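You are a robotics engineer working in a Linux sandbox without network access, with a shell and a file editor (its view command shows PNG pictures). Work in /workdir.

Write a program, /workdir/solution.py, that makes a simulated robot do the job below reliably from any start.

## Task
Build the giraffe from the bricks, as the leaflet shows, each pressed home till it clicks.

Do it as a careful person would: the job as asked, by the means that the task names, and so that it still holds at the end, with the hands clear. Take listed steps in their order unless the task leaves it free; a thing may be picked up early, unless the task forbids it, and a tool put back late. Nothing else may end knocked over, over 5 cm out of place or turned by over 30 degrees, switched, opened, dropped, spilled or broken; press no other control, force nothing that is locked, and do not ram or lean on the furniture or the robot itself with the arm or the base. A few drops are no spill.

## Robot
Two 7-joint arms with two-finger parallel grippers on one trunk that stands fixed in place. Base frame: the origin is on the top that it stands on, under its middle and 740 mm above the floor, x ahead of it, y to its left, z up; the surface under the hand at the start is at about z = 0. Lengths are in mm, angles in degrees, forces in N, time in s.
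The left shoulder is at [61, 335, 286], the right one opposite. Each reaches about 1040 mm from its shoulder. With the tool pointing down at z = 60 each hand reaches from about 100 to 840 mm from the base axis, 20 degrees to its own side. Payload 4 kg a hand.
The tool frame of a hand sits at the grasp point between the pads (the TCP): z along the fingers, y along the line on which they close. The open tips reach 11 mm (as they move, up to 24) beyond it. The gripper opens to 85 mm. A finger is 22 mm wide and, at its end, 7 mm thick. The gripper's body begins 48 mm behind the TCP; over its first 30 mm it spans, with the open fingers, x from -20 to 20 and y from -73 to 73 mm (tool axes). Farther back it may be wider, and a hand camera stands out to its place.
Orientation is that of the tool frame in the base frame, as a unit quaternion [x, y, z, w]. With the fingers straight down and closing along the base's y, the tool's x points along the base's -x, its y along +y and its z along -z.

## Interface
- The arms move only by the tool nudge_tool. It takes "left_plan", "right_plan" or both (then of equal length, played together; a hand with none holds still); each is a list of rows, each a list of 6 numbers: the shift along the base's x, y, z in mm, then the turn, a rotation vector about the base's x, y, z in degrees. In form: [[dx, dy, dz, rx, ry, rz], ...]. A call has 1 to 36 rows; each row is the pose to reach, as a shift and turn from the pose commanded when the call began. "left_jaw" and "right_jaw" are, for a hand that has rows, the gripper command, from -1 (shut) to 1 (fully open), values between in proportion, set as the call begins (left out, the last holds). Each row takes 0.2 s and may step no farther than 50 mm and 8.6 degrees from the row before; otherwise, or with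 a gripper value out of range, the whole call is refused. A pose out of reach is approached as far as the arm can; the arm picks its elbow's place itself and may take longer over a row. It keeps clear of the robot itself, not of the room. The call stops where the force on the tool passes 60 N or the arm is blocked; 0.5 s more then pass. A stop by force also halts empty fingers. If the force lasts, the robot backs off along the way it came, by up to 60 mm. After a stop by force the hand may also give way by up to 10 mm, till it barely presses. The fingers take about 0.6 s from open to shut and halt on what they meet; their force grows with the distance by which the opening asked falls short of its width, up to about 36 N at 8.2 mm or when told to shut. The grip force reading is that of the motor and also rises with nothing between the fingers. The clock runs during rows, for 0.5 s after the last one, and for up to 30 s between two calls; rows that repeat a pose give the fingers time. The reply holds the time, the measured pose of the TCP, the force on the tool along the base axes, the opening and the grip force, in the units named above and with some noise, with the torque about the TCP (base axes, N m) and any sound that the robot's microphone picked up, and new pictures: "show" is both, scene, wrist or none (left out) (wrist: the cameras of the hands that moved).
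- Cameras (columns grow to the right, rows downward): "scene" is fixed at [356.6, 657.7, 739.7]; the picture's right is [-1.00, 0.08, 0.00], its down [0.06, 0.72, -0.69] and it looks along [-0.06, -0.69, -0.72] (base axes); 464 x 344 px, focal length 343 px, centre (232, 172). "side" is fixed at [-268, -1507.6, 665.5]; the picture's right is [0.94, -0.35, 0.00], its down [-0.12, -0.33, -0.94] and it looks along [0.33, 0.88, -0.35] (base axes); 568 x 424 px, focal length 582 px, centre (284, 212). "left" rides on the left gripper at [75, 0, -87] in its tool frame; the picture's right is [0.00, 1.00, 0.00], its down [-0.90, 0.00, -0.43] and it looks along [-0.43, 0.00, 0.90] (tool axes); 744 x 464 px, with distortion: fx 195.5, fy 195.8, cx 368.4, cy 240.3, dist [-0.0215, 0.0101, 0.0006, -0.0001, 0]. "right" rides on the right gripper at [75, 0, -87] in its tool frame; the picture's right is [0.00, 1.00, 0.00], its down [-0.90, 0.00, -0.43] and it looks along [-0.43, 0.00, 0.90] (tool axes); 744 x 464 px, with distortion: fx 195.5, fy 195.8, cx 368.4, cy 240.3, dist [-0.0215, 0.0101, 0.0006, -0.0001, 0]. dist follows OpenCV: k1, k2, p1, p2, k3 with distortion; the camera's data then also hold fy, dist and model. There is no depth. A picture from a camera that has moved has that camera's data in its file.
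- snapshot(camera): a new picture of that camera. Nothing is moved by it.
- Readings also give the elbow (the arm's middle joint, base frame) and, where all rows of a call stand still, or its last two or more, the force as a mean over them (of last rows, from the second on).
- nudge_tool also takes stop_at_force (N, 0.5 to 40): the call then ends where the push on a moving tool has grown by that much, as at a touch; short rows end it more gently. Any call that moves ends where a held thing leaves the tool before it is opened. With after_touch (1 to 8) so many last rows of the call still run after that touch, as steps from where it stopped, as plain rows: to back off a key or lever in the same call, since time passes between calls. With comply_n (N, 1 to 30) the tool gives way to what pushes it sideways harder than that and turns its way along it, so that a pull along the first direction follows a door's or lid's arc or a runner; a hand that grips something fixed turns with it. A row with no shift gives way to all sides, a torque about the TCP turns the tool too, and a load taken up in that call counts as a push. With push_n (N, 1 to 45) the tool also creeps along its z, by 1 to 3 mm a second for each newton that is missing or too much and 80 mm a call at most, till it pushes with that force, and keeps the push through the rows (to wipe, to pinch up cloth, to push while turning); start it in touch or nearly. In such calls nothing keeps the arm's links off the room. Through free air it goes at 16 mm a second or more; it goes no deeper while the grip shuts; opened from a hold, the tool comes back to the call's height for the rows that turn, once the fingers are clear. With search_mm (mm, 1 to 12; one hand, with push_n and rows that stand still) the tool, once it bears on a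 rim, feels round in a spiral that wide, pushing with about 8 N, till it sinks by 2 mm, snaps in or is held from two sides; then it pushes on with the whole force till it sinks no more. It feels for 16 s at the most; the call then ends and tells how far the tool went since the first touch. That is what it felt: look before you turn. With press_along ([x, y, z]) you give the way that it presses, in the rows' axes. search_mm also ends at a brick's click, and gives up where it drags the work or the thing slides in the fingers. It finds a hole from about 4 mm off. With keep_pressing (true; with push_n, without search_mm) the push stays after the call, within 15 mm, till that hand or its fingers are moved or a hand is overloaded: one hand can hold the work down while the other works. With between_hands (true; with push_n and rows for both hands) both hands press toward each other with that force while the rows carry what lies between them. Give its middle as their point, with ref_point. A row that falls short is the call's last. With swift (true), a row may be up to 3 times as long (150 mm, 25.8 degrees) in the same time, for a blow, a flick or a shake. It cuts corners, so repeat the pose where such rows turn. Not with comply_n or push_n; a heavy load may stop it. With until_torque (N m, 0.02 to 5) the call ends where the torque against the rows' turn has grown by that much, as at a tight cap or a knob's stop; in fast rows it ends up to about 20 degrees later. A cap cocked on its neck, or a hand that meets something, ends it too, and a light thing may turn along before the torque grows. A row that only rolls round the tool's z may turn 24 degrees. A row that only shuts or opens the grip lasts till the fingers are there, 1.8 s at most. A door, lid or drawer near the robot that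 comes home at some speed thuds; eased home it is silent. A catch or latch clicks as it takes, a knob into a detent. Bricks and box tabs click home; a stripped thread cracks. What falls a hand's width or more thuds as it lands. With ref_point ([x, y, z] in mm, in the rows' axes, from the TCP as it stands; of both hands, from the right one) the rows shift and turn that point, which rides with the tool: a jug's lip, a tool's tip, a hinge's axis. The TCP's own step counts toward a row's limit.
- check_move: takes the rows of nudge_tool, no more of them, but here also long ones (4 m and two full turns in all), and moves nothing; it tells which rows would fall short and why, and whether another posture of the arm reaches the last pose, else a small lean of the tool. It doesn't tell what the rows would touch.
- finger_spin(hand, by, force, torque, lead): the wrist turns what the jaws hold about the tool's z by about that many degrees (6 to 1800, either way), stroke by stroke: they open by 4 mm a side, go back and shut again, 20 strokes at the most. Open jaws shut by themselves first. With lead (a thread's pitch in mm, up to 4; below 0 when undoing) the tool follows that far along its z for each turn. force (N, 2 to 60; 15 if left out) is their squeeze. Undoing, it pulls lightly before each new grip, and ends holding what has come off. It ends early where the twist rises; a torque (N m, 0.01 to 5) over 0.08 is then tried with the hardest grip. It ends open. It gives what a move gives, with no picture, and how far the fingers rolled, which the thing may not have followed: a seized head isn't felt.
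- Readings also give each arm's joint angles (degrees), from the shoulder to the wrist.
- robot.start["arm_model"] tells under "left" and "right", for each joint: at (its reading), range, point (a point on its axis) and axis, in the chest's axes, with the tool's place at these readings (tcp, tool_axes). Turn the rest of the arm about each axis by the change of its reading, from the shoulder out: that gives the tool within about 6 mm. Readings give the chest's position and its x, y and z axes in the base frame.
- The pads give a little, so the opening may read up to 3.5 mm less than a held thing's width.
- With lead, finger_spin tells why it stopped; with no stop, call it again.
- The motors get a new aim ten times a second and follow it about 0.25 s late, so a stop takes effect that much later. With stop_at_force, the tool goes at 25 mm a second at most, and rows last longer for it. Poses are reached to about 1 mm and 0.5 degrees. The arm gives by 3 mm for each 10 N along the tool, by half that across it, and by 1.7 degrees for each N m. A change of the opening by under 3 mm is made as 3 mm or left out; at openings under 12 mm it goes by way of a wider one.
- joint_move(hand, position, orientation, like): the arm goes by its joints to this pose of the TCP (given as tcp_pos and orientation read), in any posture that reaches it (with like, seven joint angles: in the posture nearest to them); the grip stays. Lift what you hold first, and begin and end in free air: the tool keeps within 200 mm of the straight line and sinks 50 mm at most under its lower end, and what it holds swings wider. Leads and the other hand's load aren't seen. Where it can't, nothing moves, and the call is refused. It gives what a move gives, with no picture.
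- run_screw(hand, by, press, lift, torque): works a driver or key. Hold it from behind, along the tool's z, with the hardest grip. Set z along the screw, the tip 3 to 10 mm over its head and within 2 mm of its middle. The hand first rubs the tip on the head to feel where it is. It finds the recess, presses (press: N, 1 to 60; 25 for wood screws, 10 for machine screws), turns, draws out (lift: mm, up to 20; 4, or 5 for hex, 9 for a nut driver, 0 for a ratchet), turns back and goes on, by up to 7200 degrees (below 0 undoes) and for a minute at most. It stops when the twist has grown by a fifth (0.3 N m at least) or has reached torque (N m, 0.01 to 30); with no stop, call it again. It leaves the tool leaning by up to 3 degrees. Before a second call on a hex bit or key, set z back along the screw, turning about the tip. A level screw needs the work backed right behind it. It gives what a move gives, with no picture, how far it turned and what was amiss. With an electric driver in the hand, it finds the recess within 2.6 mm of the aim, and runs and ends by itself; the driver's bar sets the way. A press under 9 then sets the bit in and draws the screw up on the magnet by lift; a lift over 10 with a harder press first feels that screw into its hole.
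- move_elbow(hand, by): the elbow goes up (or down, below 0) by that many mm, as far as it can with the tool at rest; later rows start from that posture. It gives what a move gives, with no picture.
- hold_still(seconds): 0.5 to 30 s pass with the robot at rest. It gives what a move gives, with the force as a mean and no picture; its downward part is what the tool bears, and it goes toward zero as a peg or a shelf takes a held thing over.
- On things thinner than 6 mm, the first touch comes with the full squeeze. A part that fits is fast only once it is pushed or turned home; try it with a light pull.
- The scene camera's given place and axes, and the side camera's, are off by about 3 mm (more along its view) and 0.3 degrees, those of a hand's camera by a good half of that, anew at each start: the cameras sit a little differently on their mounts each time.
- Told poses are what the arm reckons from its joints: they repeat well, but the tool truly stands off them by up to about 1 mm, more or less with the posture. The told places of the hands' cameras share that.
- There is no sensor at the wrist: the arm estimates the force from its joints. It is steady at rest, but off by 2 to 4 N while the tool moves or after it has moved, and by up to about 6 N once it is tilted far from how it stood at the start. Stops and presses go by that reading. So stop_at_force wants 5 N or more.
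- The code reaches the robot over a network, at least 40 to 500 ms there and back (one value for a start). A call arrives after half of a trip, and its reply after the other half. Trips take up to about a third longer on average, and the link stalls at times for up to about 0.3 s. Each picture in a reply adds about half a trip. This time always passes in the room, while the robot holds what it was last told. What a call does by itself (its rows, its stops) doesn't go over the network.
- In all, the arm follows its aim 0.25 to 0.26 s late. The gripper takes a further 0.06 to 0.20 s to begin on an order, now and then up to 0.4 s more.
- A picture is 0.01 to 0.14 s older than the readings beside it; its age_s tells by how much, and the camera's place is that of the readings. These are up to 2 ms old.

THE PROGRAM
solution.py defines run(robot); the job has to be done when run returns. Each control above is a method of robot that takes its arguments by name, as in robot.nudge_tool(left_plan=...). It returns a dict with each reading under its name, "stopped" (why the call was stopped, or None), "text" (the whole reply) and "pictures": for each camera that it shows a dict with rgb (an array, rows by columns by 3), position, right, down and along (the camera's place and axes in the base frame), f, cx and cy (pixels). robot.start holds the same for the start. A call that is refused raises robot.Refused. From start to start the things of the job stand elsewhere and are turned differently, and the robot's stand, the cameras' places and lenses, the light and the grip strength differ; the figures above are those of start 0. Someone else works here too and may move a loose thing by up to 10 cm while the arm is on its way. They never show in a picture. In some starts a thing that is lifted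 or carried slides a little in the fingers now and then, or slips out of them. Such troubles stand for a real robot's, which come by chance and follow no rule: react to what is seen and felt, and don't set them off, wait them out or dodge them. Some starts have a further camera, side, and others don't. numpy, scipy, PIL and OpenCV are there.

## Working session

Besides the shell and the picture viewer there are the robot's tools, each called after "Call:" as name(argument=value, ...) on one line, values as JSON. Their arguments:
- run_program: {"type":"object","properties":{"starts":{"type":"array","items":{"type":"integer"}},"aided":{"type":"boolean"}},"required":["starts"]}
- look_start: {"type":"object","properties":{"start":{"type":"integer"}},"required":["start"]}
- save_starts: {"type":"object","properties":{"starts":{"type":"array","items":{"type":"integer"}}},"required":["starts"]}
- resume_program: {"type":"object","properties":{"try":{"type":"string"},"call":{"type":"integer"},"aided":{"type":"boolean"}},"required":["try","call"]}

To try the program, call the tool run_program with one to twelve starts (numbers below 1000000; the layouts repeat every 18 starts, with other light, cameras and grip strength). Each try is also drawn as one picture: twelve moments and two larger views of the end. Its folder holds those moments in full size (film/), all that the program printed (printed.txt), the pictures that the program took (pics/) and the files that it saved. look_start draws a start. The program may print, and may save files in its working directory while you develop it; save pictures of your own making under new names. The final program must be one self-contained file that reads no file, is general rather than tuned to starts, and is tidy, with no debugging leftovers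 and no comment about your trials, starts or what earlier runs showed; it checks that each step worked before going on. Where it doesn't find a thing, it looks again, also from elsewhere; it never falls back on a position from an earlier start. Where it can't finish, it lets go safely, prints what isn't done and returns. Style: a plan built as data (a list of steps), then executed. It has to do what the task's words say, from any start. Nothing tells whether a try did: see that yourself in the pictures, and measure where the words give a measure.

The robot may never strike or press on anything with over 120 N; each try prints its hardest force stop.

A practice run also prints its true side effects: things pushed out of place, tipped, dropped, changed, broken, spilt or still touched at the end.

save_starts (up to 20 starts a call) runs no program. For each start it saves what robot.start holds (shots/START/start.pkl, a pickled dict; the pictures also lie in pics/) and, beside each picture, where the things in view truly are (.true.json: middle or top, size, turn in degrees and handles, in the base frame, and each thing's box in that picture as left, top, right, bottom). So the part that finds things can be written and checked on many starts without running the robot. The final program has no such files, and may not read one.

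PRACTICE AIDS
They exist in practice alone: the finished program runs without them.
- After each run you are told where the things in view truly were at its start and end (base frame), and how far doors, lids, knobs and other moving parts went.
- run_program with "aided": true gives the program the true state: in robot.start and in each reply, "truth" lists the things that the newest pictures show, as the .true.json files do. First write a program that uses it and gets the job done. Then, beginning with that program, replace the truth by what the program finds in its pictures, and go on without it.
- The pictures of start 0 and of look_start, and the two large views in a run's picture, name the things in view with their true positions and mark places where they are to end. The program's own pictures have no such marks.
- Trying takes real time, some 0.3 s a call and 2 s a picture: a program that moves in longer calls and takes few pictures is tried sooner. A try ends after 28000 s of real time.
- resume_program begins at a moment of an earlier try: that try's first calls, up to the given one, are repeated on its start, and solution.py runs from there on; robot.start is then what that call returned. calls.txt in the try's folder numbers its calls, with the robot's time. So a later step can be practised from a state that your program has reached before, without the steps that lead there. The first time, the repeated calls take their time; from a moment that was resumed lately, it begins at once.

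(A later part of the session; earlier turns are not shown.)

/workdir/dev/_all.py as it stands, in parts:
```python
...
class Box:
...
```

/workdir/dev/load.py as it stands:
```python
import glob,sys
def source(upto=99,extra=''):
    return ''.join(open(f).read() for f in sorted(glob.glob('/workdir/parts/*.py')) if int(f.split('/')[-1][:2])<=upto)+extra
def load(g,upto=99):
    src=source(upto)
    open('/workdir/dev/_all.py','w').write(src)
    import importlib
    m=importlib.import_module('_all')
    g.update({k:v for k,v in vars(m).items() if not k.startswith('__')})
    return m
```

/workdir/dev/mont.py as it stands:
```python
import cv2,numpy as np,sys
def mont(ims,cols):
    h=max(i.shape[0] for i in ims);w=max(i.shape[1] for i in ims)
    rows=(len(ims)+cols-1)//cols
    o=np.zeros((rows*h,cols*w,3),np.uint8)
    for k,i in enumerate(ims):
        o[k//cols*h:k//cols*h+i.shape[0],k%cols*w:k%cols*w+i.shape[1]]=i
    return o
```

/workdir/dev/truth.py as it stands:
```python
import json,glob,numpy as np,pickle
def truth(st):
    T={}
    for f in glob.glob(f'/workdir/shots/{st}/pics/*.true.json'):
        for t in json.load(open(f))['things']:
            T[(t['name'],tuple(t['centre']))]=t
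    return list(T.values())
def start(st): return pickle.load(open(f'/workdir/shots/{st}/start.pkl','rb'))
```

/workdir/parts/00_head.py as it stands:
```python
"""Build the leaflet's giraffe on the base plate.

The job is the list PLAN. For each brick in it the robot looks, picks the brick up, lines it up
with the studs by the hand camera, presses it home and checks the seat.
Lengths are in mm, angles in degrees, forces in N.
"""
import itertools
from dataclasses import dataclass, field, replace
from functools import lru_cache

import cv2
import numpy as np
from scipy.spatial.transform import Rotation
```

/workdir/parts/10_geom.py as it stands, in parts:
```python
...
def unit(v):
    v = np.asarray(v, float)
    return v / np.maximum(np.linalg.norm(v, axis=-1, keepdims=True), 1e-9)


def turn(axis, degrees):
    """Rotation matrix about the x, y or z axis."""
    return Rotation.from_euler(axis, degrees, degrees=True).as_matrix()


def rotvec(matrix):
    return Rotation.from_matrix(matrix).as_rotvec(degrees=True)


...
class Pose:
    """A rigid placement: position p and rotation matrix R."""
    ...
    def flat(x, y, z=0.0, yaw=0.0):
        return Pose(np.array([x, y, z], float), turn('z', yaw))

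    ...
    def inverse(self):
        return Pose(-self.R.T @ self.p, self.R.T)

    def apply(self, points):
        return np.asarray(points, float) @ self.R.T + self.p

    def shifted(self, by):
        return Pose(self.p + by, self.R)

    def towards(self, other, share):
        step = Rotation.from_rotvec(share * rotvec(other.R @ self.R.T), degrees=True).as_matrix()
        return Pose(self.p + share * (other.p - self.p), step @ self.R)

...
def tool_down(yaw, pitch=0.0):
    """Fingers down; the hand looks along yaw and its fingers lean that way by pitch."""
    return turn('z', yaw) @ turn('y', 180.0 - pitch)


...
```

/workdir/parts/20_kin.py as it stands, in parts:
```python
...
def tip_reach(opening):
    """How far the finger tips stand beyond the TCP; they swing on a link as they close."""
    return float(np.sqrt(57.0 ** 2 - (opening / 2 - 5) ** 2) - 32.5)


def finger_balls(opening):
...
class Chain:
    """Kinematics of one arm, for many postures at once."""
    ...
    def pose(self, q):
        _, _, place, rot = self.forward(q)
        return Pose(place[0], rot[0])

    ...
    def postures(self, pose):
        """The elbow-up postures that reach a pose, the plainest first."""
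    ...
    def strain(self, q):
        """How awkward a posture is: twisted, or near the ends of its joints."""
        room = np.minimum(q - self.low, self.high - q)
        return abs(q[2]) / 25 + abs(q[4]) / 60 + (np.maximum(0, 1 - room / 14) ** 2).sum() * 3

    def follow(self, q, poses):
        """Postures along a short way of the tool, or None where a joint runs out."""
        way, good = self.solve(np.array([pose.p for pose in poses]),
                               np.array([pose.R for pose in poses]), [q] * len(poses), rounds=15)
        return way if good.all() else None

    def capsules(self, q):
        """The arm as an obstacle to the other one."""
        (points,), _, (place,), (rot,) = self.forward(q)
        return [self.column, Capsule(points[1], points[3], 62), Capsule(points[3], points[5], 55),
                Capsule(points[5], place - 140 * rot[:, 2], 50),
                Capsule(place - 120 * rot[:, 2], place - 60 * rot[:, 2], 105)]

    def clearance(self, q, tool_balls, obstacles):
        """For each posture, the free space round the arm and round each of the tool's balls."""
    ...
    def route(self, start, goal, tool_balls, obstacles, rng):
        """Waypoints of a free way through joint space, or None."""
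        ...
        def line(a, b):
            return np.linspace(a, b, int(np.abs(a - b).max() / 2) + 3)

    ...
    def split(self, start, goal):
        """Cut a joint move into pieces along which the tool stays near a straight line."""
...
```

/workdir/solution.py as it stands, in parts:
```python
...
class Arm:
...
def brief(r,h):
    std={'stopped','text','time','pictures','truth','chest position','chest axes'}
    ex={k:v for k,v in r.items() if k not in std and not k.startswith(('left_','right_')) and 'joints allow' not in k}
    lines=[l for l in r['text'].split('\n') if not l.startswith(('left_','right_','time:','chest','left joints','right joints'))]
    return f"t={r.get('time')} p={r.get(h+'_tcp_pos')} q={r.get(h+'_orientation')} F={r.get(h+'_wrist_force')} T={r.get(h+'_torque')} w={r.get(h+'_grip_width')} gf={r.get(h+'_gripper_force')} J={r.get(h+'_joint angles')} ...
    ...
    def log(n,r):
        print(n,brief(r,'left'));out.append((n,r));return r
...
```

```bash
cd /workdir; cat > parts/30_view.py <<'E'
class View:
    def __init__(self, picture):
        self.rgb = np.asarray(picture['rgb'])
        self.pose = Pose(np.array(picture['position'], float), Rotation.from_matrix(
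            np.array([picture['right'], picture['down'], picture['along']]).T).as_matrix())
        self.focal = np.array([picture['f'], picture.get('fy', picture['f'])])
        self.centre = np.array([picture['cx'], picture['cy']]) - 0.5
        self.dist = np.array(picture.get('dist', np.zeros(5)), float)
        self.size = np.array(self.rgb.shape[1::-1])

    def project(self, points):
        local = (points - self.pose.p) @ self.pose.R
        depth = np.maximum(local[..., 2], 1e-3)
        x, y = np.clip(local[..., 0] / depth, -4, 4), np.clip(local[..., 1] / depth, -4, 4)
        k1, k2, p1, p2, k3 = self.dist
        r2 = x * x + y * y
        radial = 1 + r2 * (k1 + r2 * (k2 + r2 * k3))
        bent = np.stack([x * radial + 2 * p1 * x * y + p2 * (r2 + 2 * x * x),
                         y * radial + 2 * p2 * x * y + p1 * (r2 + 2 * y * y)], -1)
        return bent * self.focal + self.centre
E
cat > dev/t4.py <<'E'
import sys,time;sys.path.insert(0,'dev')
from load import *;load(globals())
from truth import *
from mont import *
S=500
ims=[np.full((S,S,3),255,np.uint8) for _ in range(3)]
cols={'gre':(0,120,0),'bro':(20,40,90),'lig':(0,220,120),'yel':(0,200,240),'ora':(0,100,255),'tab':(200,150,150)}
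rng=np.random.default_rng(0)
pts=[]
for st in range(18):
    s=start(st);T=truth(st)
    for h in ('left','right'):
        v=View(s['pictures'][h]);L=np.log(cv2.GaussianBlur(v.rgb.astype('f4'),(0,0),.8)+6)
        def samp(P):
            u=v.project(P).round().astype(int);ok=(u[:,0]>0)&(u[:,0]<743)&(u[:,1]>0)&(u[:,1]<255);return L[u[ok,1],u[ok,0]]
        C=np.array([t['centre'] for t in T]);P=C.mean(0)*[1,1,0]+rng.normal(size=(600,3))*[90,150,0]
        P=P[(np.linalg.norm(P[:,None]-C,axis=2)-np.array([t['size'][0]*.55+22 for t in T])).min(1)>0]
        tab=samp(P);ref=np.median(tab,0)
        if h=='left':print(st,np.exp(ref).round())
        pts+=[('tab',x-ref) for x in tab[:200]]
        for t in T:
            P=Pose.flat(*t['centre'][:2],0,t['yaw']).apply(rng.uniform(-.35,.35,(25,3))*np.array(t['size'])+[0,0,t['size'][2]*.4])
            pts+=[(t['name'][:3],x-ref) for x in samp(P)]
for i in rng.permutation(len(pts)):
    n,x=pts[i];a,b,l=x[0]-x[1],x[1]-x[2],x[0]
    cv2.circle(ims[0],(int(300+a*200),int(380-b*200)),1,cols[n],-1)
    cv2.circle(ims[1],(int(250+a*500),int(100-l*200)),1,cols[n],-1)
    cv2.circle(ims[2],(int(150+b*200),int(100-l*200)),1,cols[n],-1)
for im,(x,y,k) in zip(ims,[(300,380,200),(250,100,500),(150,100,200)]):
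    for i in range(-10,11):
        cv2.line(im,(x+int(i*.2*k),0),(x+int(i*.2*k),S),(0,0,0) if i==0 else (220,220,220));cv2.line(im,(0,y+i*40),(S,y+i*40),(0,0,0) if i==0 else (220,220,220))
cv2.imwrite('view/a.png',mont(ims,3))
E
python3 dev/t4.py | tr '\n' ' '
```

```text
0 [159. 118.  70.] 1 [202. 157.  94.] 2 [146. 116.  78.] 3 [203. 171. 122.] 4 [160. 130.  90.] 5 [146. 114.  75.] 6 [164. 134.  96.] 7 [201. 161. 109.] 8 [182. 155. 110.] 9 [187. 149. 103.] 10 [164. 132.  92.] 11 [177. 144.  99.] 12 [171. 141.  99.] 13 [180. 143.  90.] 14 [195. 151.  89.] 15 [173. 143. 103.] 16 [163. 130.  87.] 17 [191. 150.  93.] 
```

View /workdir/view/a.png

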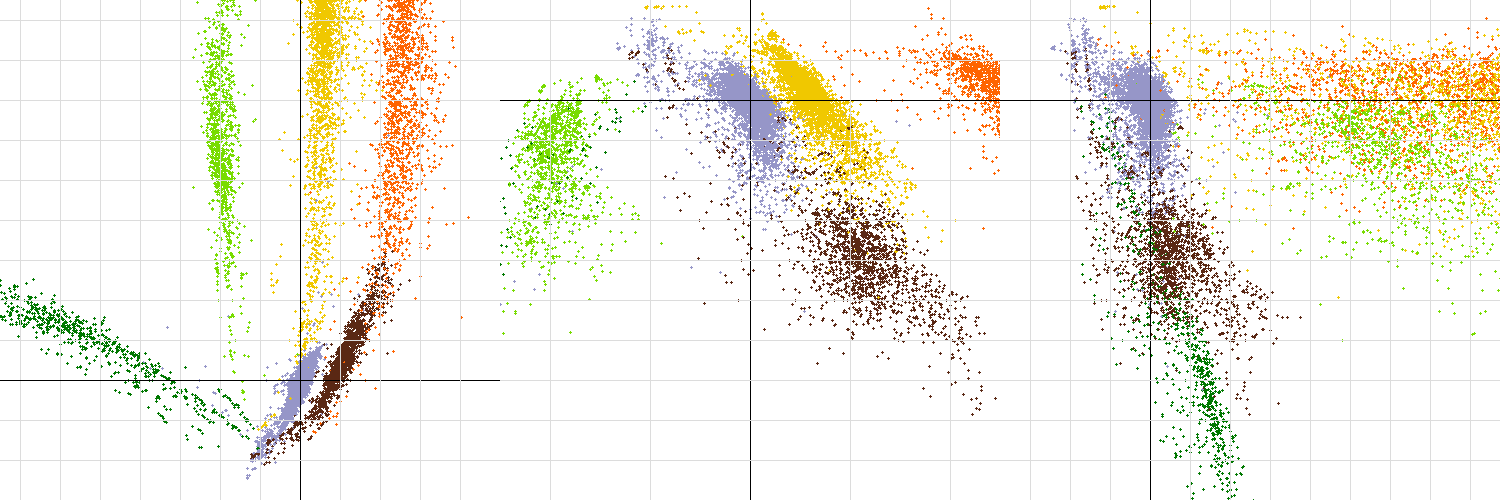

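```bash
cd /workdir; sed -i 's/^from functools import lru_cache/from functools import cached_property, lru_cache/' parts/00_head.py; cat > parts/30_view.py <<'E'
# ---------------------------------------------------------------------------------------------
# Pictures
# ---------------------------------------------------------------------------------------------

def ramp(x, low, high):
    return np.clip((x - low) / (high - low), 0, 1)


def sample(image, pixels):
    """Bilinear values of an image at pixel places of any shape; zero outside."""
    flat = np.asarray(pixels, np.float32).reshape(-1, 2)
    count = len(flat)
    grid = np.resize(flat, (count // 512 + 1, 512, 2))
    values = cv2.remap(image, grid, None, cv2.INTER_LINEAR, borderMode=cv2.BORDER_CONSTANT)
    return values.reshape(-1, *image.shape[2:])[:count].reshape(pixels.shape[:-1] + image.shape[2:])


class View:
    """One picture with its camera."""

    def __init__(self, picture):
        self.rgb = np.asarray(picture['rgb'], np.float32)
        axes = np.array([picture['right'], picture['down'], picture['along']]).T
        self.pose = Pose(np.array(picture['position'], float),
                         Rotation.from_matrix(axes).as_matrix())
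        self.focal = np.array([picture['f'], picture.get('fy', picture['f'])])
        self.centre = np.array([picture['cx'], picture['cy']]) - 0.5
        self.dist = np.array(picture.get('dist', np.zeros(5)), float)
        self.size = np.array(self.rgb.shape[1::-1])

    def project(self, points):
        local = (points - self.pose.p) @ self.pose.R
        depth = np.maximum(local[..., 2], 1e-3)
        x, y = np.clip(local[..., 0] / depth, -4, 4), np.clip(local[..., 1] / depth, -4, 4)
        k1, k2, p1, p2, k3 = self.dist
        r2 = x * x + y * y
        radial = 1 + r2 * (k1 + r2 * (k2 + r2 * k3))
        bent = np.stack([x * radial + 2 * p1 * x * y + p2 * (r2 + 2 * x * x),
                         y * radial + 2 * p2 * x * y + p1 * (r2 + 2 * y * y)], -1)
        return bent * self.focal + self.centre

    def meet(self, pixels, height):
        """Where the rays of these pixels meet the level plane at that height."""
        bent = (np.asarray(pixels, float).reshape(-1, 1, 2) - self.centre) / self.focal
        straight = cv2.undistortPoints(bent, np.eye(3), self.dist)[:, 0]
        rays = np.c_[straight, np.ones(len(straight))] @ self.pose.R.T
        return self.pose.p + rays * (height - self.pose.p[2]) / np.minimum(rays[:, 2:], -1e-3)

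    @cached_property
    def colours(self):
        """For each colour, how well each pixel fits it (0 to 1), judged against the table's wood."""
        red, green, blue = cv2.split(np.log(cv2.GaussianBlur(self.rgb, (0, 0), 0.8) + 6))
        warm, deep = red - green, green - blue
        wood = (warm > 0.08) & (warm < 0.5) & (deep > 0.15) & (deep < 0.9) & (red > 4.2) & (red < 5.54)
        wood = wood if wood.any() else ~wood
        warm, deep, light = (plane - np.median(plane[wood]) for plane in (warm, deep, red))
        rust = cv2.GaussianBlur(warm - 0.42 * deep, (0, 0), 0.8)
        lime = ramp(-warm, 0.12, 0.25) * ramp(deep + 0.4 * warm, 0.1, 0.35)
        return {
            'yellow': ramp(deep, 0.25, 0.6) * ramp(warm, -0.2, -0.08) * ramp(-warm, -0.38, -0.26)
            * ramp(light, -1.0, -0.7),
            'orange': ramp(warm, 0.26, 0.38) * ramp(deep, 0.25, 0.6) * ramp(light, -0.85, -0.55),
            'brown': ramp(rust, 0.05, 0.13) * ramp(-light, 0.1, 0.4) * ramp(-deep, -0.9, -0.6)
            * ramp(deep, -0.4, -0.25),
            'lime': lime,
            'green': ramp(-warm, 0.35, 0.55) * (1 - lime),
            'paper': ramp(-deep, 0.15, 0.27) * ramp(light, -0.5, -0.2) * ramp(warm, -0.5, -0.35),
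            'wood': ramp(-np.abs(rust), -0.12, -0.06) * ramp(-np.abs(deep), -0.25, -0.15)
            * ramp(light, -1.2, -0.9)}


def search(score, best, stages):
    """Climb to the best parameters on ever finer grids; a stage is (steps, steps to each side)."""
    for steps, counts in stages:
        grid = np.array(list(itertools.product(*(range(-n, n + 1) for n in counts))))
        tried = best + grid * steps
        scores = score(tried)
        best = tried[scores.argmax()]
    return best, float(scores.max())


def spread_flat(points, params):
    """The points, turned about z and shifted along the table by each row (x, y, yaw)."""
    rots = Rotation.from_euler('z', params[:, 2], degrees=True).as_matrix()
    return points @ rots.transpose(0, 2, 1) + (params * [1, 1, 0])[:, None]


E
cat > parts/35_leaflet.py <<'E'
# ---------------------------------------------------------------------------------------------
# The leaflet's stand, which the arms have to keep off
# ---------------------------------------------------------------------------------------------

SHEET_WIDTH, SHEET_HEIGHT, SHEET_SLANT = 420.0, 297.0, 60.0


def on_sheet(sideways, upward):
    """Points of the sheet in the stand's frame (middle of the lower edge, x into the stand)."""
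    side, up = np.array(list(itertools.product(sideways, upward)), float).T
    return np.c_[up * np.cos(np.radians(SHEET_SLANT)), side, up * np.sin(np.radians(SHEET_SLANT))]


def find_leaflet(views):
    """The stand's pose: white sheet, wood before and beside it, green plan in its last panel."""
    marks = [(on_sheet(np.linspace(-203, 203, 8), (8, 70, 130, 210, 285)), {'paper': 1, 'wood': -1}),
             (on_sheet(np.linspace(-200, 200, 9), (0,)) - [12, 0, 0], {'paper': -2, 'wood': 1}),
             (on_sheet((-222, 222), (15, 50, 90, 140)), {'paper': -0.7, 'wood': 1}),
             (on_sheet((-175, -150, -125), (30, 60)), {'green': 2})]
    layers = [(view, points, sum(weight * view.colours[name] for name, weight in weights.items()))
              for view in views for points, weights in marks]

    def score(params):
        return sum(sample(image, view.project(spread_flat(points, params))).sum(1)
                   for view, points, image in layers)

    guesses = []
    for yaw in range(-125, 126, 10):
        grid = np.array(list(itertools.product(range(150, 1001, 25), range(-650, 651, 25), [yaw])))
        scores = score(grid)
        guesses += [(scores[i], grid[i]) for i in scores.argsort()[-2:]]
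    guesses.sort(key=lambda guess: -guess[0])
    stages = [((10, 10, 3), (3, 3, 3)), ((3, 3, 1), (3, 3, 3))]
    (x, y, yaw), best = max((search(score, guess, stages) for _, guess in guesses[:8]),
                            key=lambda found: found[1])
    return Pose.flat(x, y, 0, yaw) if best > 30 else None


def leaflet_obstacles(stand):
    """The sheet, its prop and whatever stands behind them."""
    sheet = Pose(on_sheet([0], [SHEET_HEIGHT / 2])[0], turn('y', -SHEET_SLANT))
    return [Box(stand @ sheet, np.array([SHEET_HEIGHT / 2 + 8, SHEET_WIDTH / 2 + 8, 7])),
            Box(stand @ Pose.flat(140, 0, 50), np.array([75, SHEET_WIDTH / 2 + 8, 60])),
            Box(stand @ Pose.flat(480, 0, 500), np.array([250, 700, 800]))]


E
cat > dev/t5.py <<'E'
import sys,time;sys.path.insert(0,'dev')
from load import *;load(globals())
from truth import *
from mont import *
ims=[];out={}
for st in range(18):
    s=start(st);V=[View(s['pictures'][k]) for k in ('scene','left','right')]
    t0=time.time();P=find_leaflet(V);out[st]=(P.p,P.yaw)
    print(st,P.p,round(P.yaw),round(time.time()-t0,1))
    v=V[0];im=v.rgb[...,::-1].astype('u1').copy()
    u=v.project(P.apply(on_sheet([-210,210],[0,297])[[0,1,3,2]]))
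    cv2.polylines(im,[(u*16).astype('i4')],True,(0,0,255),1,cv2.LINE_AA,4)
    c=u.mean(0).astype(int);im=cv2.copyMakeBorder(im,130,130,130,130,0)[c[1]:c[1]+260,c[0]:c[0]+260]
    ims.append(im)
cv2.imwrite('view/a.png',mont(ims,6))
pickle.dump(out,open('dev/leaf.pkl','wb'))
E
python3 dev/t5.py | tr '\n' ';'
```

```text
0 [522.  -8.   0.] 5 0.6;1 [560. -77.   0.] 2 0.6;2 [482.   1.   0.] 9 0.6;3 [478. 126.   0.] 1 0.6;4 [478.  59.   0.] 5 0.6;5 [ 472. -210.    0.] 1 0.5;6 [493.  71.   0.] -2 0.6;7 [ 507. -122.    0.] -3 0.6;8 [533. 146.   0.] 0 0.6;9 [ 508. -137.    0.] -1 0.6;10 [515. 172.   0.] 93 0.6;11 [510. -78.   0.] -1 0.6;12 [546. -53.   0.] 4 0.6;13 [560. 123.   0.] 1 0.6;14 [439. -23.   0.] 1 0.6;15 [540. -96.   0.] 7 0.6;16 [ 491. -213.    0.] -91 0.6;17 [ 578. -210.    0.] -89 0.6;
```

View /workdir/view/a.png

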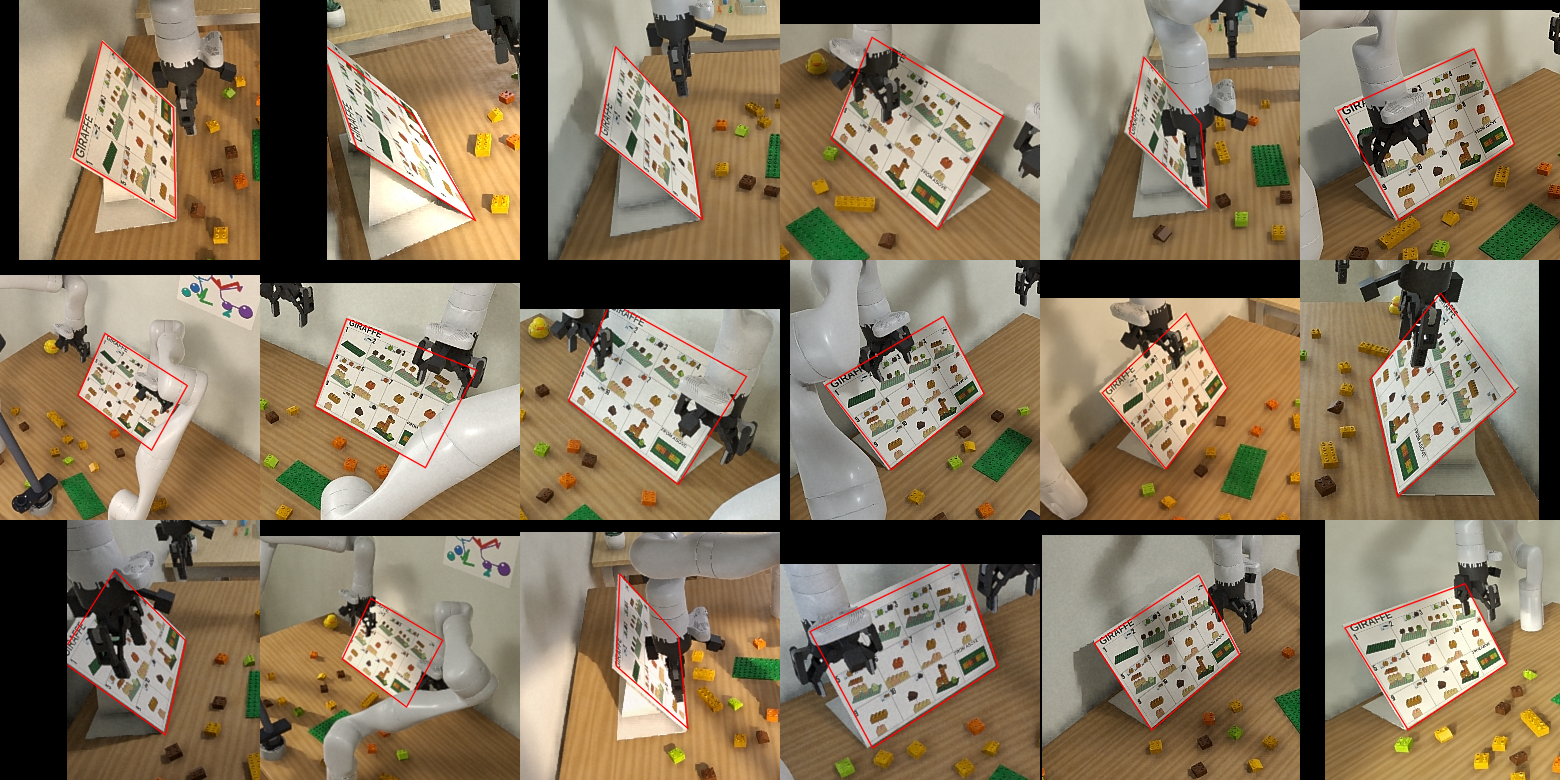

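```bash
cd /workdir; cat > parts/05_plan.py <<'E'
# ---------------------------------------------------------------------------------------------
# The plan
# ---------------------------------------------------------------------------------------------

STUD_PITCH, STUD_HEIGHT, BRICK_HEIGHT, PLATE_HEIGHT = 16.0, 4.3, 19.2, 6.4


@dataclass(frozen=True)
class Shape:
    name: str
    length: int                 # studs along its x
    width: int = 2
    height: float = BRICK_HEIGHT
    sloped: bool = False        # the slope runs down toward +x

    @property
    def size(self):
        return np.array([self.length * STUD_PITCH - 0.2, self.width * STUD_PITCH - 0.2, self.height])

    @property
    def same_turns(self):
        """Turns about z that leave the shape as it is."""
        return (0,) if self.sloped else (0, 90, 180, 270) if self.length == self.width else (0, 180)


SQUARE = Shape('2x2 brick', 2)
SLOPE = Shape('sloped brick', 2, sloped=True)
FOUR = Shape('2x4 brick', 4)
SIX = Shape('2x6 brick', 6)
PLATE = Shape('base plate', 12, 6, PLATE_HEIGHT)


@dataclass(frozen=True)
class Step:
    """One brick on the plate's two middle rows. The plate's x points the way the giraffe looks."""
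    panel: int
    colour: str
    shape: Shape
    along: int          # its middle, in studs from the plate's middle
    level: int
    yaw: int = 0
    hold_at: int = 0    # where to hold and press it, in studs from its own middle

    def __str__(self):
        return f'leaflet step {self.panel}, {self.colour} {self.shape.name}'

    @property
    def seat(self):
        return Pose.flat(self.along * STUD_PITCH, 0, PLATE_HEIGHT + self.level * BRICK_HEIGHT, self.yaw)


PLAN = [
    Step(2, 'brown', SQUARE, along=-4, level=0),
    Step(2, 'brown', SQUARE, along=0, level=0),
    Step(2, 'lime', SQUARE, along=4, level=0),
    Step(3, 'yellow', SQUARE, along=-4, level=1),
    Step(3, 'yellow', SQUARE, along=0, level=1),
    Step(3, 'lime', SLOPE, along=4, level=1),
    Step(4, 'yellow', SIX, along=-2, level=2),
    Step(5, 'orange', SQUARE, along=-2, level=3),
    Step(5, 'yellow', SLOPE, along=-4, level=3, yaw=180),
    Step(5, 'yellow', SQUARE, along=0, level=3),
    Step(6, 'orange', SQUARE, along=0, level=4),
    Step(7, 'yellow', SQUARE, along=0, level=5),
    Step(8, 'orange', SQUARE, along=0, level=6),
    Step(9, 'yellow', FOUR, along=1, level=7, hold_at=-1),
    Step(10, 'brown', SLOPE, along=0, level=8),
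]


E
cat > parts/60_arm.py <<'E'
# ---------------------------------------------------------------------------------------------
# Commands to the arms
# ---------------------------------------------------------------------------------------------

FULL_OPENING = 85.0
PARKED = np.array([0, -10, 0, 50, 0, 60, 0], float)


class Trouble(Exception):
    """A part of the job did not go as meant."""


class Link:
    """The robot and its latest readings."""

    def __init__(self, robot):
        self.robot, self.readings = robot, robot.start

    def call(self, control, **arguments):
        try:
            self.readings = getattr(self.robot, control)(**arguments)
        except self.robot.Refused as refusal:
            raise Trouble(f'{control} was refused: {refusal}') from refusal
        return self.readings


class Arm:
    def __init__(self, link, side):
        start = link.robot.start
        chest = Pose(np.array(start['chest position']), np.array(start['chest axes']).T)
        self.link, self.side = link, side
        self.chain = Chain(start['arm_model'][side], chest)

    def read(self, name):
        return np.array(self.link.readings[f'{self.side}_{name}'], float)

    @property
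    def q(self):
        return self.read('joint angles')

    @property
    def pose(self):
        return Pose(self.read('tcp_pos'), Rotation.from_quat(self.read('orientation')).as_matrix())

    @property
    def opening(self):
        return float(self.read('grip_width'))

    def move(self, *targets, opening=None, rest=0, stride=20.0, **options):
        """Take the tool along straight lines through the targets, then rest for some rows."""
        here = self.pose
        way = [here]
        for target in targets:
            last = way[-1]
            count = max(np.linalg.norm(target.p - last.p) / stride,
                        np.linalg.norm(rotvec(target.R @ last.R.T)) / 7, 1)
            way += [last.towards(target, share) for share in np.linspace(0, 1, int(np.ceil(count)) + 1)[1:]]
        rows = [np.r_[pose.p - here.p, rotvec(pose.R @ here.R.T)].round(3).tolist()
                for pose in way[1:] + way[-1:] * rest]
        options[f'{self.side}_plan'] = rows
        if opening is not None:
            options[f'{self.side}_jaw'] = 2 * opening / FULL_OPENING - 1
        return self.link.call('nudge_tool', **options)

    def swing(self, q):
        """Go by the joints to a posture."""
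        pose = self.chain.pose(q)
        return self.link.call('joint_move', hand=self.side, position=pose.p.tolist(),
                              orientation=Rotation.from_matrix(pose.R).as_quat().tolist(),
                              like=q.tolist())


E
cat > dev/aided1.py <<'E'
import pickle,time
def brief(r,h):
    lines=[l for l in r['text'].split('\n') if not l.startswith(('left_','right_','time:','chest','left joints','right joints'))]
    return f"t={r.get('time')} p={r.get(h+'_tcp_pos')} F={r.get(h+'_wrist_force')} Fm={r.get(h+'_mean force')} w={r.get(h+'_grip_width')} {lines}"
def run(robot):
    link=Link(robot);arms={h:Arm(link,h) for h in ('left','right')};rng=np.random.default_rng(0)
    stand=find_leaflet([View(p) for p in robot.start['pictures'].values()])
    fixed=TRUNK+leaflet_obstacles(stand)
    log=[];T=[];built=[]
    def upd(r):
        for t in r.get('truth',[]):
            same=[o for o in T if o['name']==t['name']]
            near=[o for o in same if gap(o['centre'],t['centre'])<25 and abs(o['centre'][2]-t['centre'][2])<8]
            if near: near[0].update(t)
            elif 'plate' in t['name'] and same: same[0].update(t)
            elif t['centre'][2]<14: T.append(dict(t))
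    upd(robot.start)
    def rec(tag,r,arm,**kw):
        print(tag,brief(r,arm.side))
        if r['pictures']: log.append((tag,arm.side,r,kw))
        return r
    def boxes(skip=None):
        o=[Box(Pose.flat(*t['centre'],t['yaw']),np.array(t['size'])/2) for t in T if t is not skip]
        return o+[Box(plate()@s.seat@Pose.flat(0,0,11.7),s.shape.size/2+[0,0,2.2]) for s in built]
    def plate():
        t=[t for t in T if 'plate' in t['name']][0];return Pose.flat(*t['centre'][:2],0,t['yaw'])
    other=lambda a:arms['left' if a.side=='right' else 'right']
    def travel(a,q,held=None,skip=None):
        o=other(a)
        if q is not PARKED and np.abs(o.q-PARKED).max()>25: travel(o,PARKED)
        balls=np.vstack([HAND_BALLS,finger_balls(a.opening)]+([held] if held is not None else []))
        t0=time.process_time()
        way=a.chain.route(a.q,q,balls,fixed+boxes(skip)+o.chain.capsules(o.q),rng)
        if way is None: raise Trouble('no route')
        for w in way:
            for x in a.chain.split(a.q,w):
                t1=link.readings['time'];d=np.abs(x-a.q).max()
                r=a.swing(x)
                print('  swing',a.side,len(way),round(d),'dt',round(r['time']-t1,1),'err',(a.q-x).round(1),r['stopped'],'cpu',round(time.process_time()-t0,1))
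    def reach(a,poses,opening,skip=None):
        o=other(a);obs=fixed+boxes(skip)+o.chain.capsules(PARKED);out=[]
        for q in a.chain.postures(poses[-1]):
            way=a.chain.follow(q,poses)
            if way is None: continue
            cl=a.chain.clearance(way,np.vstack([HAND_BALLS,finger_balls(opening)]),obs)
            if cl[:,:11+len(HAND_BALLS)].min()>6 and cl.min()>0: out.append((a.chain.strain(q)+a.chain.strain(way[0]),way[0]))
        return min(out,key=lambda x:x[0]) if out else None
    try:
        for x,y in [(150,150),(380,250),(150,-150),(380,-250)]:
            a=arms['left' if y<0 and x<200 or y>0 and x>200 else 'right']
            for z in (200,300):
                o=[r for r in (reach(a,[Pose(np.array([x+75*np.cos(np.radians(yw)),y+75*np.sin(np.radians(yw)),z]),tool_down(yw))],85) for yw in (0,30,-30)) if r]
                if o:
                    travel(a,o[0][1]);upd(rec('survey',a.move(a.pose,show='wrist'),a));break
        for s in PLAN:
            name={'lime':'light green'}.get(s.colour,s.colour)+{SQUARE:' two-by-two brick',SLOPE:' two-by-two sloped brick',FOUR:' two-by-four brick',SIX:' two-by-six brick'}[s.shape]
            opts=[]
            for pitch in (0,10,-10,20,-20,30,-30):
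              for t in T:
                if t['name']!=name: continue
                for k in s.shape.same_turns:
                  for flip in (0,180):
                    B=Pose.flat(*t['centre'][:2],0,t['yaw']+k);R=tool_down(flip,pitch)
                    tip=(7 if s.level==0 else 4.5)+11*abs(np.sin(np.radians(pitch)))
                    G=Pose(np.array([s.hold_at*16,0,tip+5*R[2,2]*-1])-R[:,2]*(tip_reach(32)-5),R)
                    for a in arms.values():
                        g=B@G;p=plate()@s.seat@G
                        r1=reach(a,[g.shifted(-55*unit(g.R[:,2]-UP)),g],46,t)
                        r2=r1 and reach(a,[p.shifted(45*UP-25*p.R[:,0]),p],42,t)
                        if r2: opts.append((r1[0]+r2[0]+np.abs(r1[1]-r2[1]).max()/100+gap(B.p,plate().p)/100,a,t,B,G,r1[1],r2[1]))
              if opts: break
            _,a,t,B,G,q1,q2=min(opts,key=lambda x:x[0])
            print('==',s,a.side,t['centre'],'pitch',pitch)
            travel(a,q1)
            upd(rec('hover',a.move(a.pose,opening=46,rest=2,show='wrist'),a,step=PLAN.index(s),brick=(B.p,B.R)))
            g=B@G
            rec('down',a.move(g,rest=1,stride=15),a)
            rec('close',a.move(g,opening=0,rest=2),a)
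            rec('lift',a.move(g.shifted(-55*unit(g.R[:,2]-UP))),a)
            T.remove(t)
            held=np.c_[G.inverse().apply([[x,0,10] for x in np.arange(-s.shape.length*8+16,s.shape.length*8-15,16)]),np.full(s.shape.length-1,20)]
            travel(a,q2,held)
            r=rec('over',a.move(a.pose,rest=1,show='wrist'),a,step=PLAN.index(s),grip=(G.p,G.R))
            upd(r)
            p=plate()@s.seat@G
            side=plate().R[:,0]*(2 if s.level==3 and s.along==0 else -2 if s.level==3 and s.along==-4 else 0)
            a.move(p.shifted(30*UP+side),p.shifted(9*UP+side),rest=1)
            rec('near',a.move(p.shifted(6.5*UP),rest=1,show='wrist'),a,step=PLAN.index(s),grip=(G.p,G.R))
            r=rec('push',a.move(a.pose,rest=5,push_n=40,press_along=[0,0,-1]),a)
            print('   dz',(a.pose.p-p.p).round(1))
            if a.pose.p[2]-p.p[2]>1.2 or 'click' not in r['text']:
                a.move(a.pose.shifted(2*UP))
                r=rec('search',a.move(a.pose,rest=3,push_n=40,search_mm=3,press_along=[0,0,-1]),a)
                print('   dz',(a.pose.p-p.p).round(1))
            rec('open',a.move(a.pose,opening=42,rest=2),a)
            built.append(s)
            r=rec('up',a.move(a.pose.shifted(45*UP),rest=1,show='wrist'),a,step=PLAN.index(s));upd(r)
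            print('   truth',[(x['centre'],x['yaw'],x['tilt']) for x in r['truth'] if x['centre'][2]>14 or 'plate' in x['name']][-1:],plate().p,plate().yaw)
        travel(a,PARKED)
    finally:
        pickle.dump((robot.start,log),open('out.pkl','wb'))
E
cat parts/*.py dev/aided1.py > solution.py
```

```text
(no output)
```

Call:
run_program(starts=[0], aided=true)

```text
start 0: the program crashed; ended at 726 s after 234 calls; force stops 1, the hardest at 68 N; side effects: none; picture: runs/004_start0/film.png
truly, at the start (base frame, mm): green base plate middle [260.0, 13.0, 5.0], turned 87.0 degrees; brown two-by-two brick middle [369.0, 5.0, 12.0], turned -170.0 degrees; brown two-by-two brick middle [410.0, 87.0, 12.0], turned 101.0 degrees; light green two-by-two brick middle [425.0, 339.0, 12.0], turned -22.0 degrees; yellow two-by-two brick middle [421.0, -106.0, 12.0], turned -155.0 degrees; yellow two-by-two brick middle [256.0, 255.0, 12.0], turned -152.0 degrees; light green two-by-two sloped brick middle [366.0, -262.0, 12.0], turned 142.0 degrees; yellow two-by-six brick middle [133.0, 110.0, 12.0], turned 30.0 degrees; yellow two-by-two sloped brick middle [268.0, -125.0, 12.0], turned -74.0 degrees; orange two-by-two brick middle [259.0, -215.0, 12.0], turned 76.0 degrees; yellow two-by-two brick middle [404.0, 261.0, 12.0], turned -3.0 degrees; orange two-by-two brick middle [101.0, -57.0, 12.0], turned 17.0 degrees; yellow two-by-two brick middle [325.0, -324.0, 12.0], turned -80.0 degrees; orange two-by-two brick middle [350.0, 110.0, 12.0], turned -73.0 degrees; yellow two-by-four brick middle [218.0, -393.0, 12.0], turned -42.0 degrees; brown two-by-two sloped brick middle [459.0, 190.0, 12.0], turned 172.0 degrees
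truly, at the end (base frame, mm): 
he measured one']
   dz [  2.9   0.8 -83.8]
open t=665.3 p=[381.1, 118.2, 67.3] F=[0.9, 1.1, 0.7] Fm=[0.67, 1.18, 0.93] w=42.2 ['stops so far: 1, the hardest at 68 N']
up t=666.9 p=[381.0, 118.5, 112.2] F=[-0.2, 0.0, -0.8] Fm=None w=42.2 ['stops so far: 1, the hardest at 68 N']
   truth [] [375. 117.   0.] 8.0
== leaflet step 9, yellow 2x4 brick left [218.0, -393.0, 12.0] pitch 10
  swing left 3 47 dt 4.2 err [-1.5 -0.  -1.9 -0.   1.3 -0.1 -1.1] None cpu 0.6
  swing left 3 69 dt 4.3 err [-0.1 -0.1 -0.3  0.1  0.5 -0.1 -0.4] None cpu 0.6
  swing left 3 53 dt 3.6 err [-0.7  0.6 -3.4 -1.1  3.3  0.9 -0.7] None cpu 0.6
hover t=680.6 p=[224.1, -398.5, 84.1] F=[0.3, 1.0, 0.3] Fm=[0.26, 1.06, 0.28] w=45.9 ['stops so far: 1, the hardest at 68 N']
down t=682.5 p=[227.7, -401.0, 29.5] F=[0.4, -0.2, 0.0] Fm=None w=45.9 ['stops so far: 1, the hardest at 68 N']
close t=684.4 p=[227.4, -402.2, 30.6] F=[0.6, 0.2, 1.1] Fm=[0.71, 0.62, 0.94] w=31.6 ['stops so far: 1, the hardest at 68 N']
lift t=686.0 p=[223.7, -398.0, 83.7] F=[-0.2, 0.7, -1.1] Fm=None w=31.6 ['stops so far: 1, the hardest at 68 N']
  swing left 1 177 dt 9.8 err [ 0.2 -0.1  0.6  0.1 -0.4 -0.1  0.4] None cpu 0.0
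over t=697.0 p=[354.1, 114.3, 219.8] F=[0.7, -0.1, 0.5] Fm=[0.66, -0.05, 0.51] w=31.6 ['stops so far: 1, the hardest at 68 N']
near t=700.1 p=[377.9, 117.1, 177.2] F=[0.6, 0.5, 1.9] Fm=None w=31.6 ['stops so far: 1, the hardest at 68 N']
push t=702.3 p=[378.6, 117.4, 140.5] F=[1.0, 0.9, 1.3] Fm=[0.97, 0.21, 0.2] w=31.6 ['stops so far: 1, the hardest at 68 N']
   dz [  0.4  -0.  -29.8]
search t=722.2 p=[380.9, 118.7, 66.1] F=[1.3, -1.0, 7.9] Fm=[0.41, 0.4, 6.69] w=31.6 ['the left tool went since the first touch: [2.5, 1.3, -8.5]', 'heard: click', 'stops so far: 1, the hardest at 68 N']
   dz [   2.7    1.3 -104.2]
open t=724.4 p=[380.7, 118.4, 66.0] F=[0.6, 0.0, -0.6] Fm=[0.58, -0.02, -0.4] w=42.5 ['stops so far: 1, the hardest at 68 N']
up t=726.0 p=[380.5, 119.3, 108.0] F=[0.9, 0.1, -0.8] Fm=None w=42.5 ['stops so far: 1, the hardest at 68 N']
   truth [] [375. 117.   0.] 8.0
Traceback (most recent call last):
  File "solution.py", line 631, in run
    _,a,t,B,G,q1,q2=min(opts,key=lambda x:x[0])
                    ~~~^^^^^^^^^^^^^^^^^^^^^^^^
ValueError: min() iterable argument is empty
```

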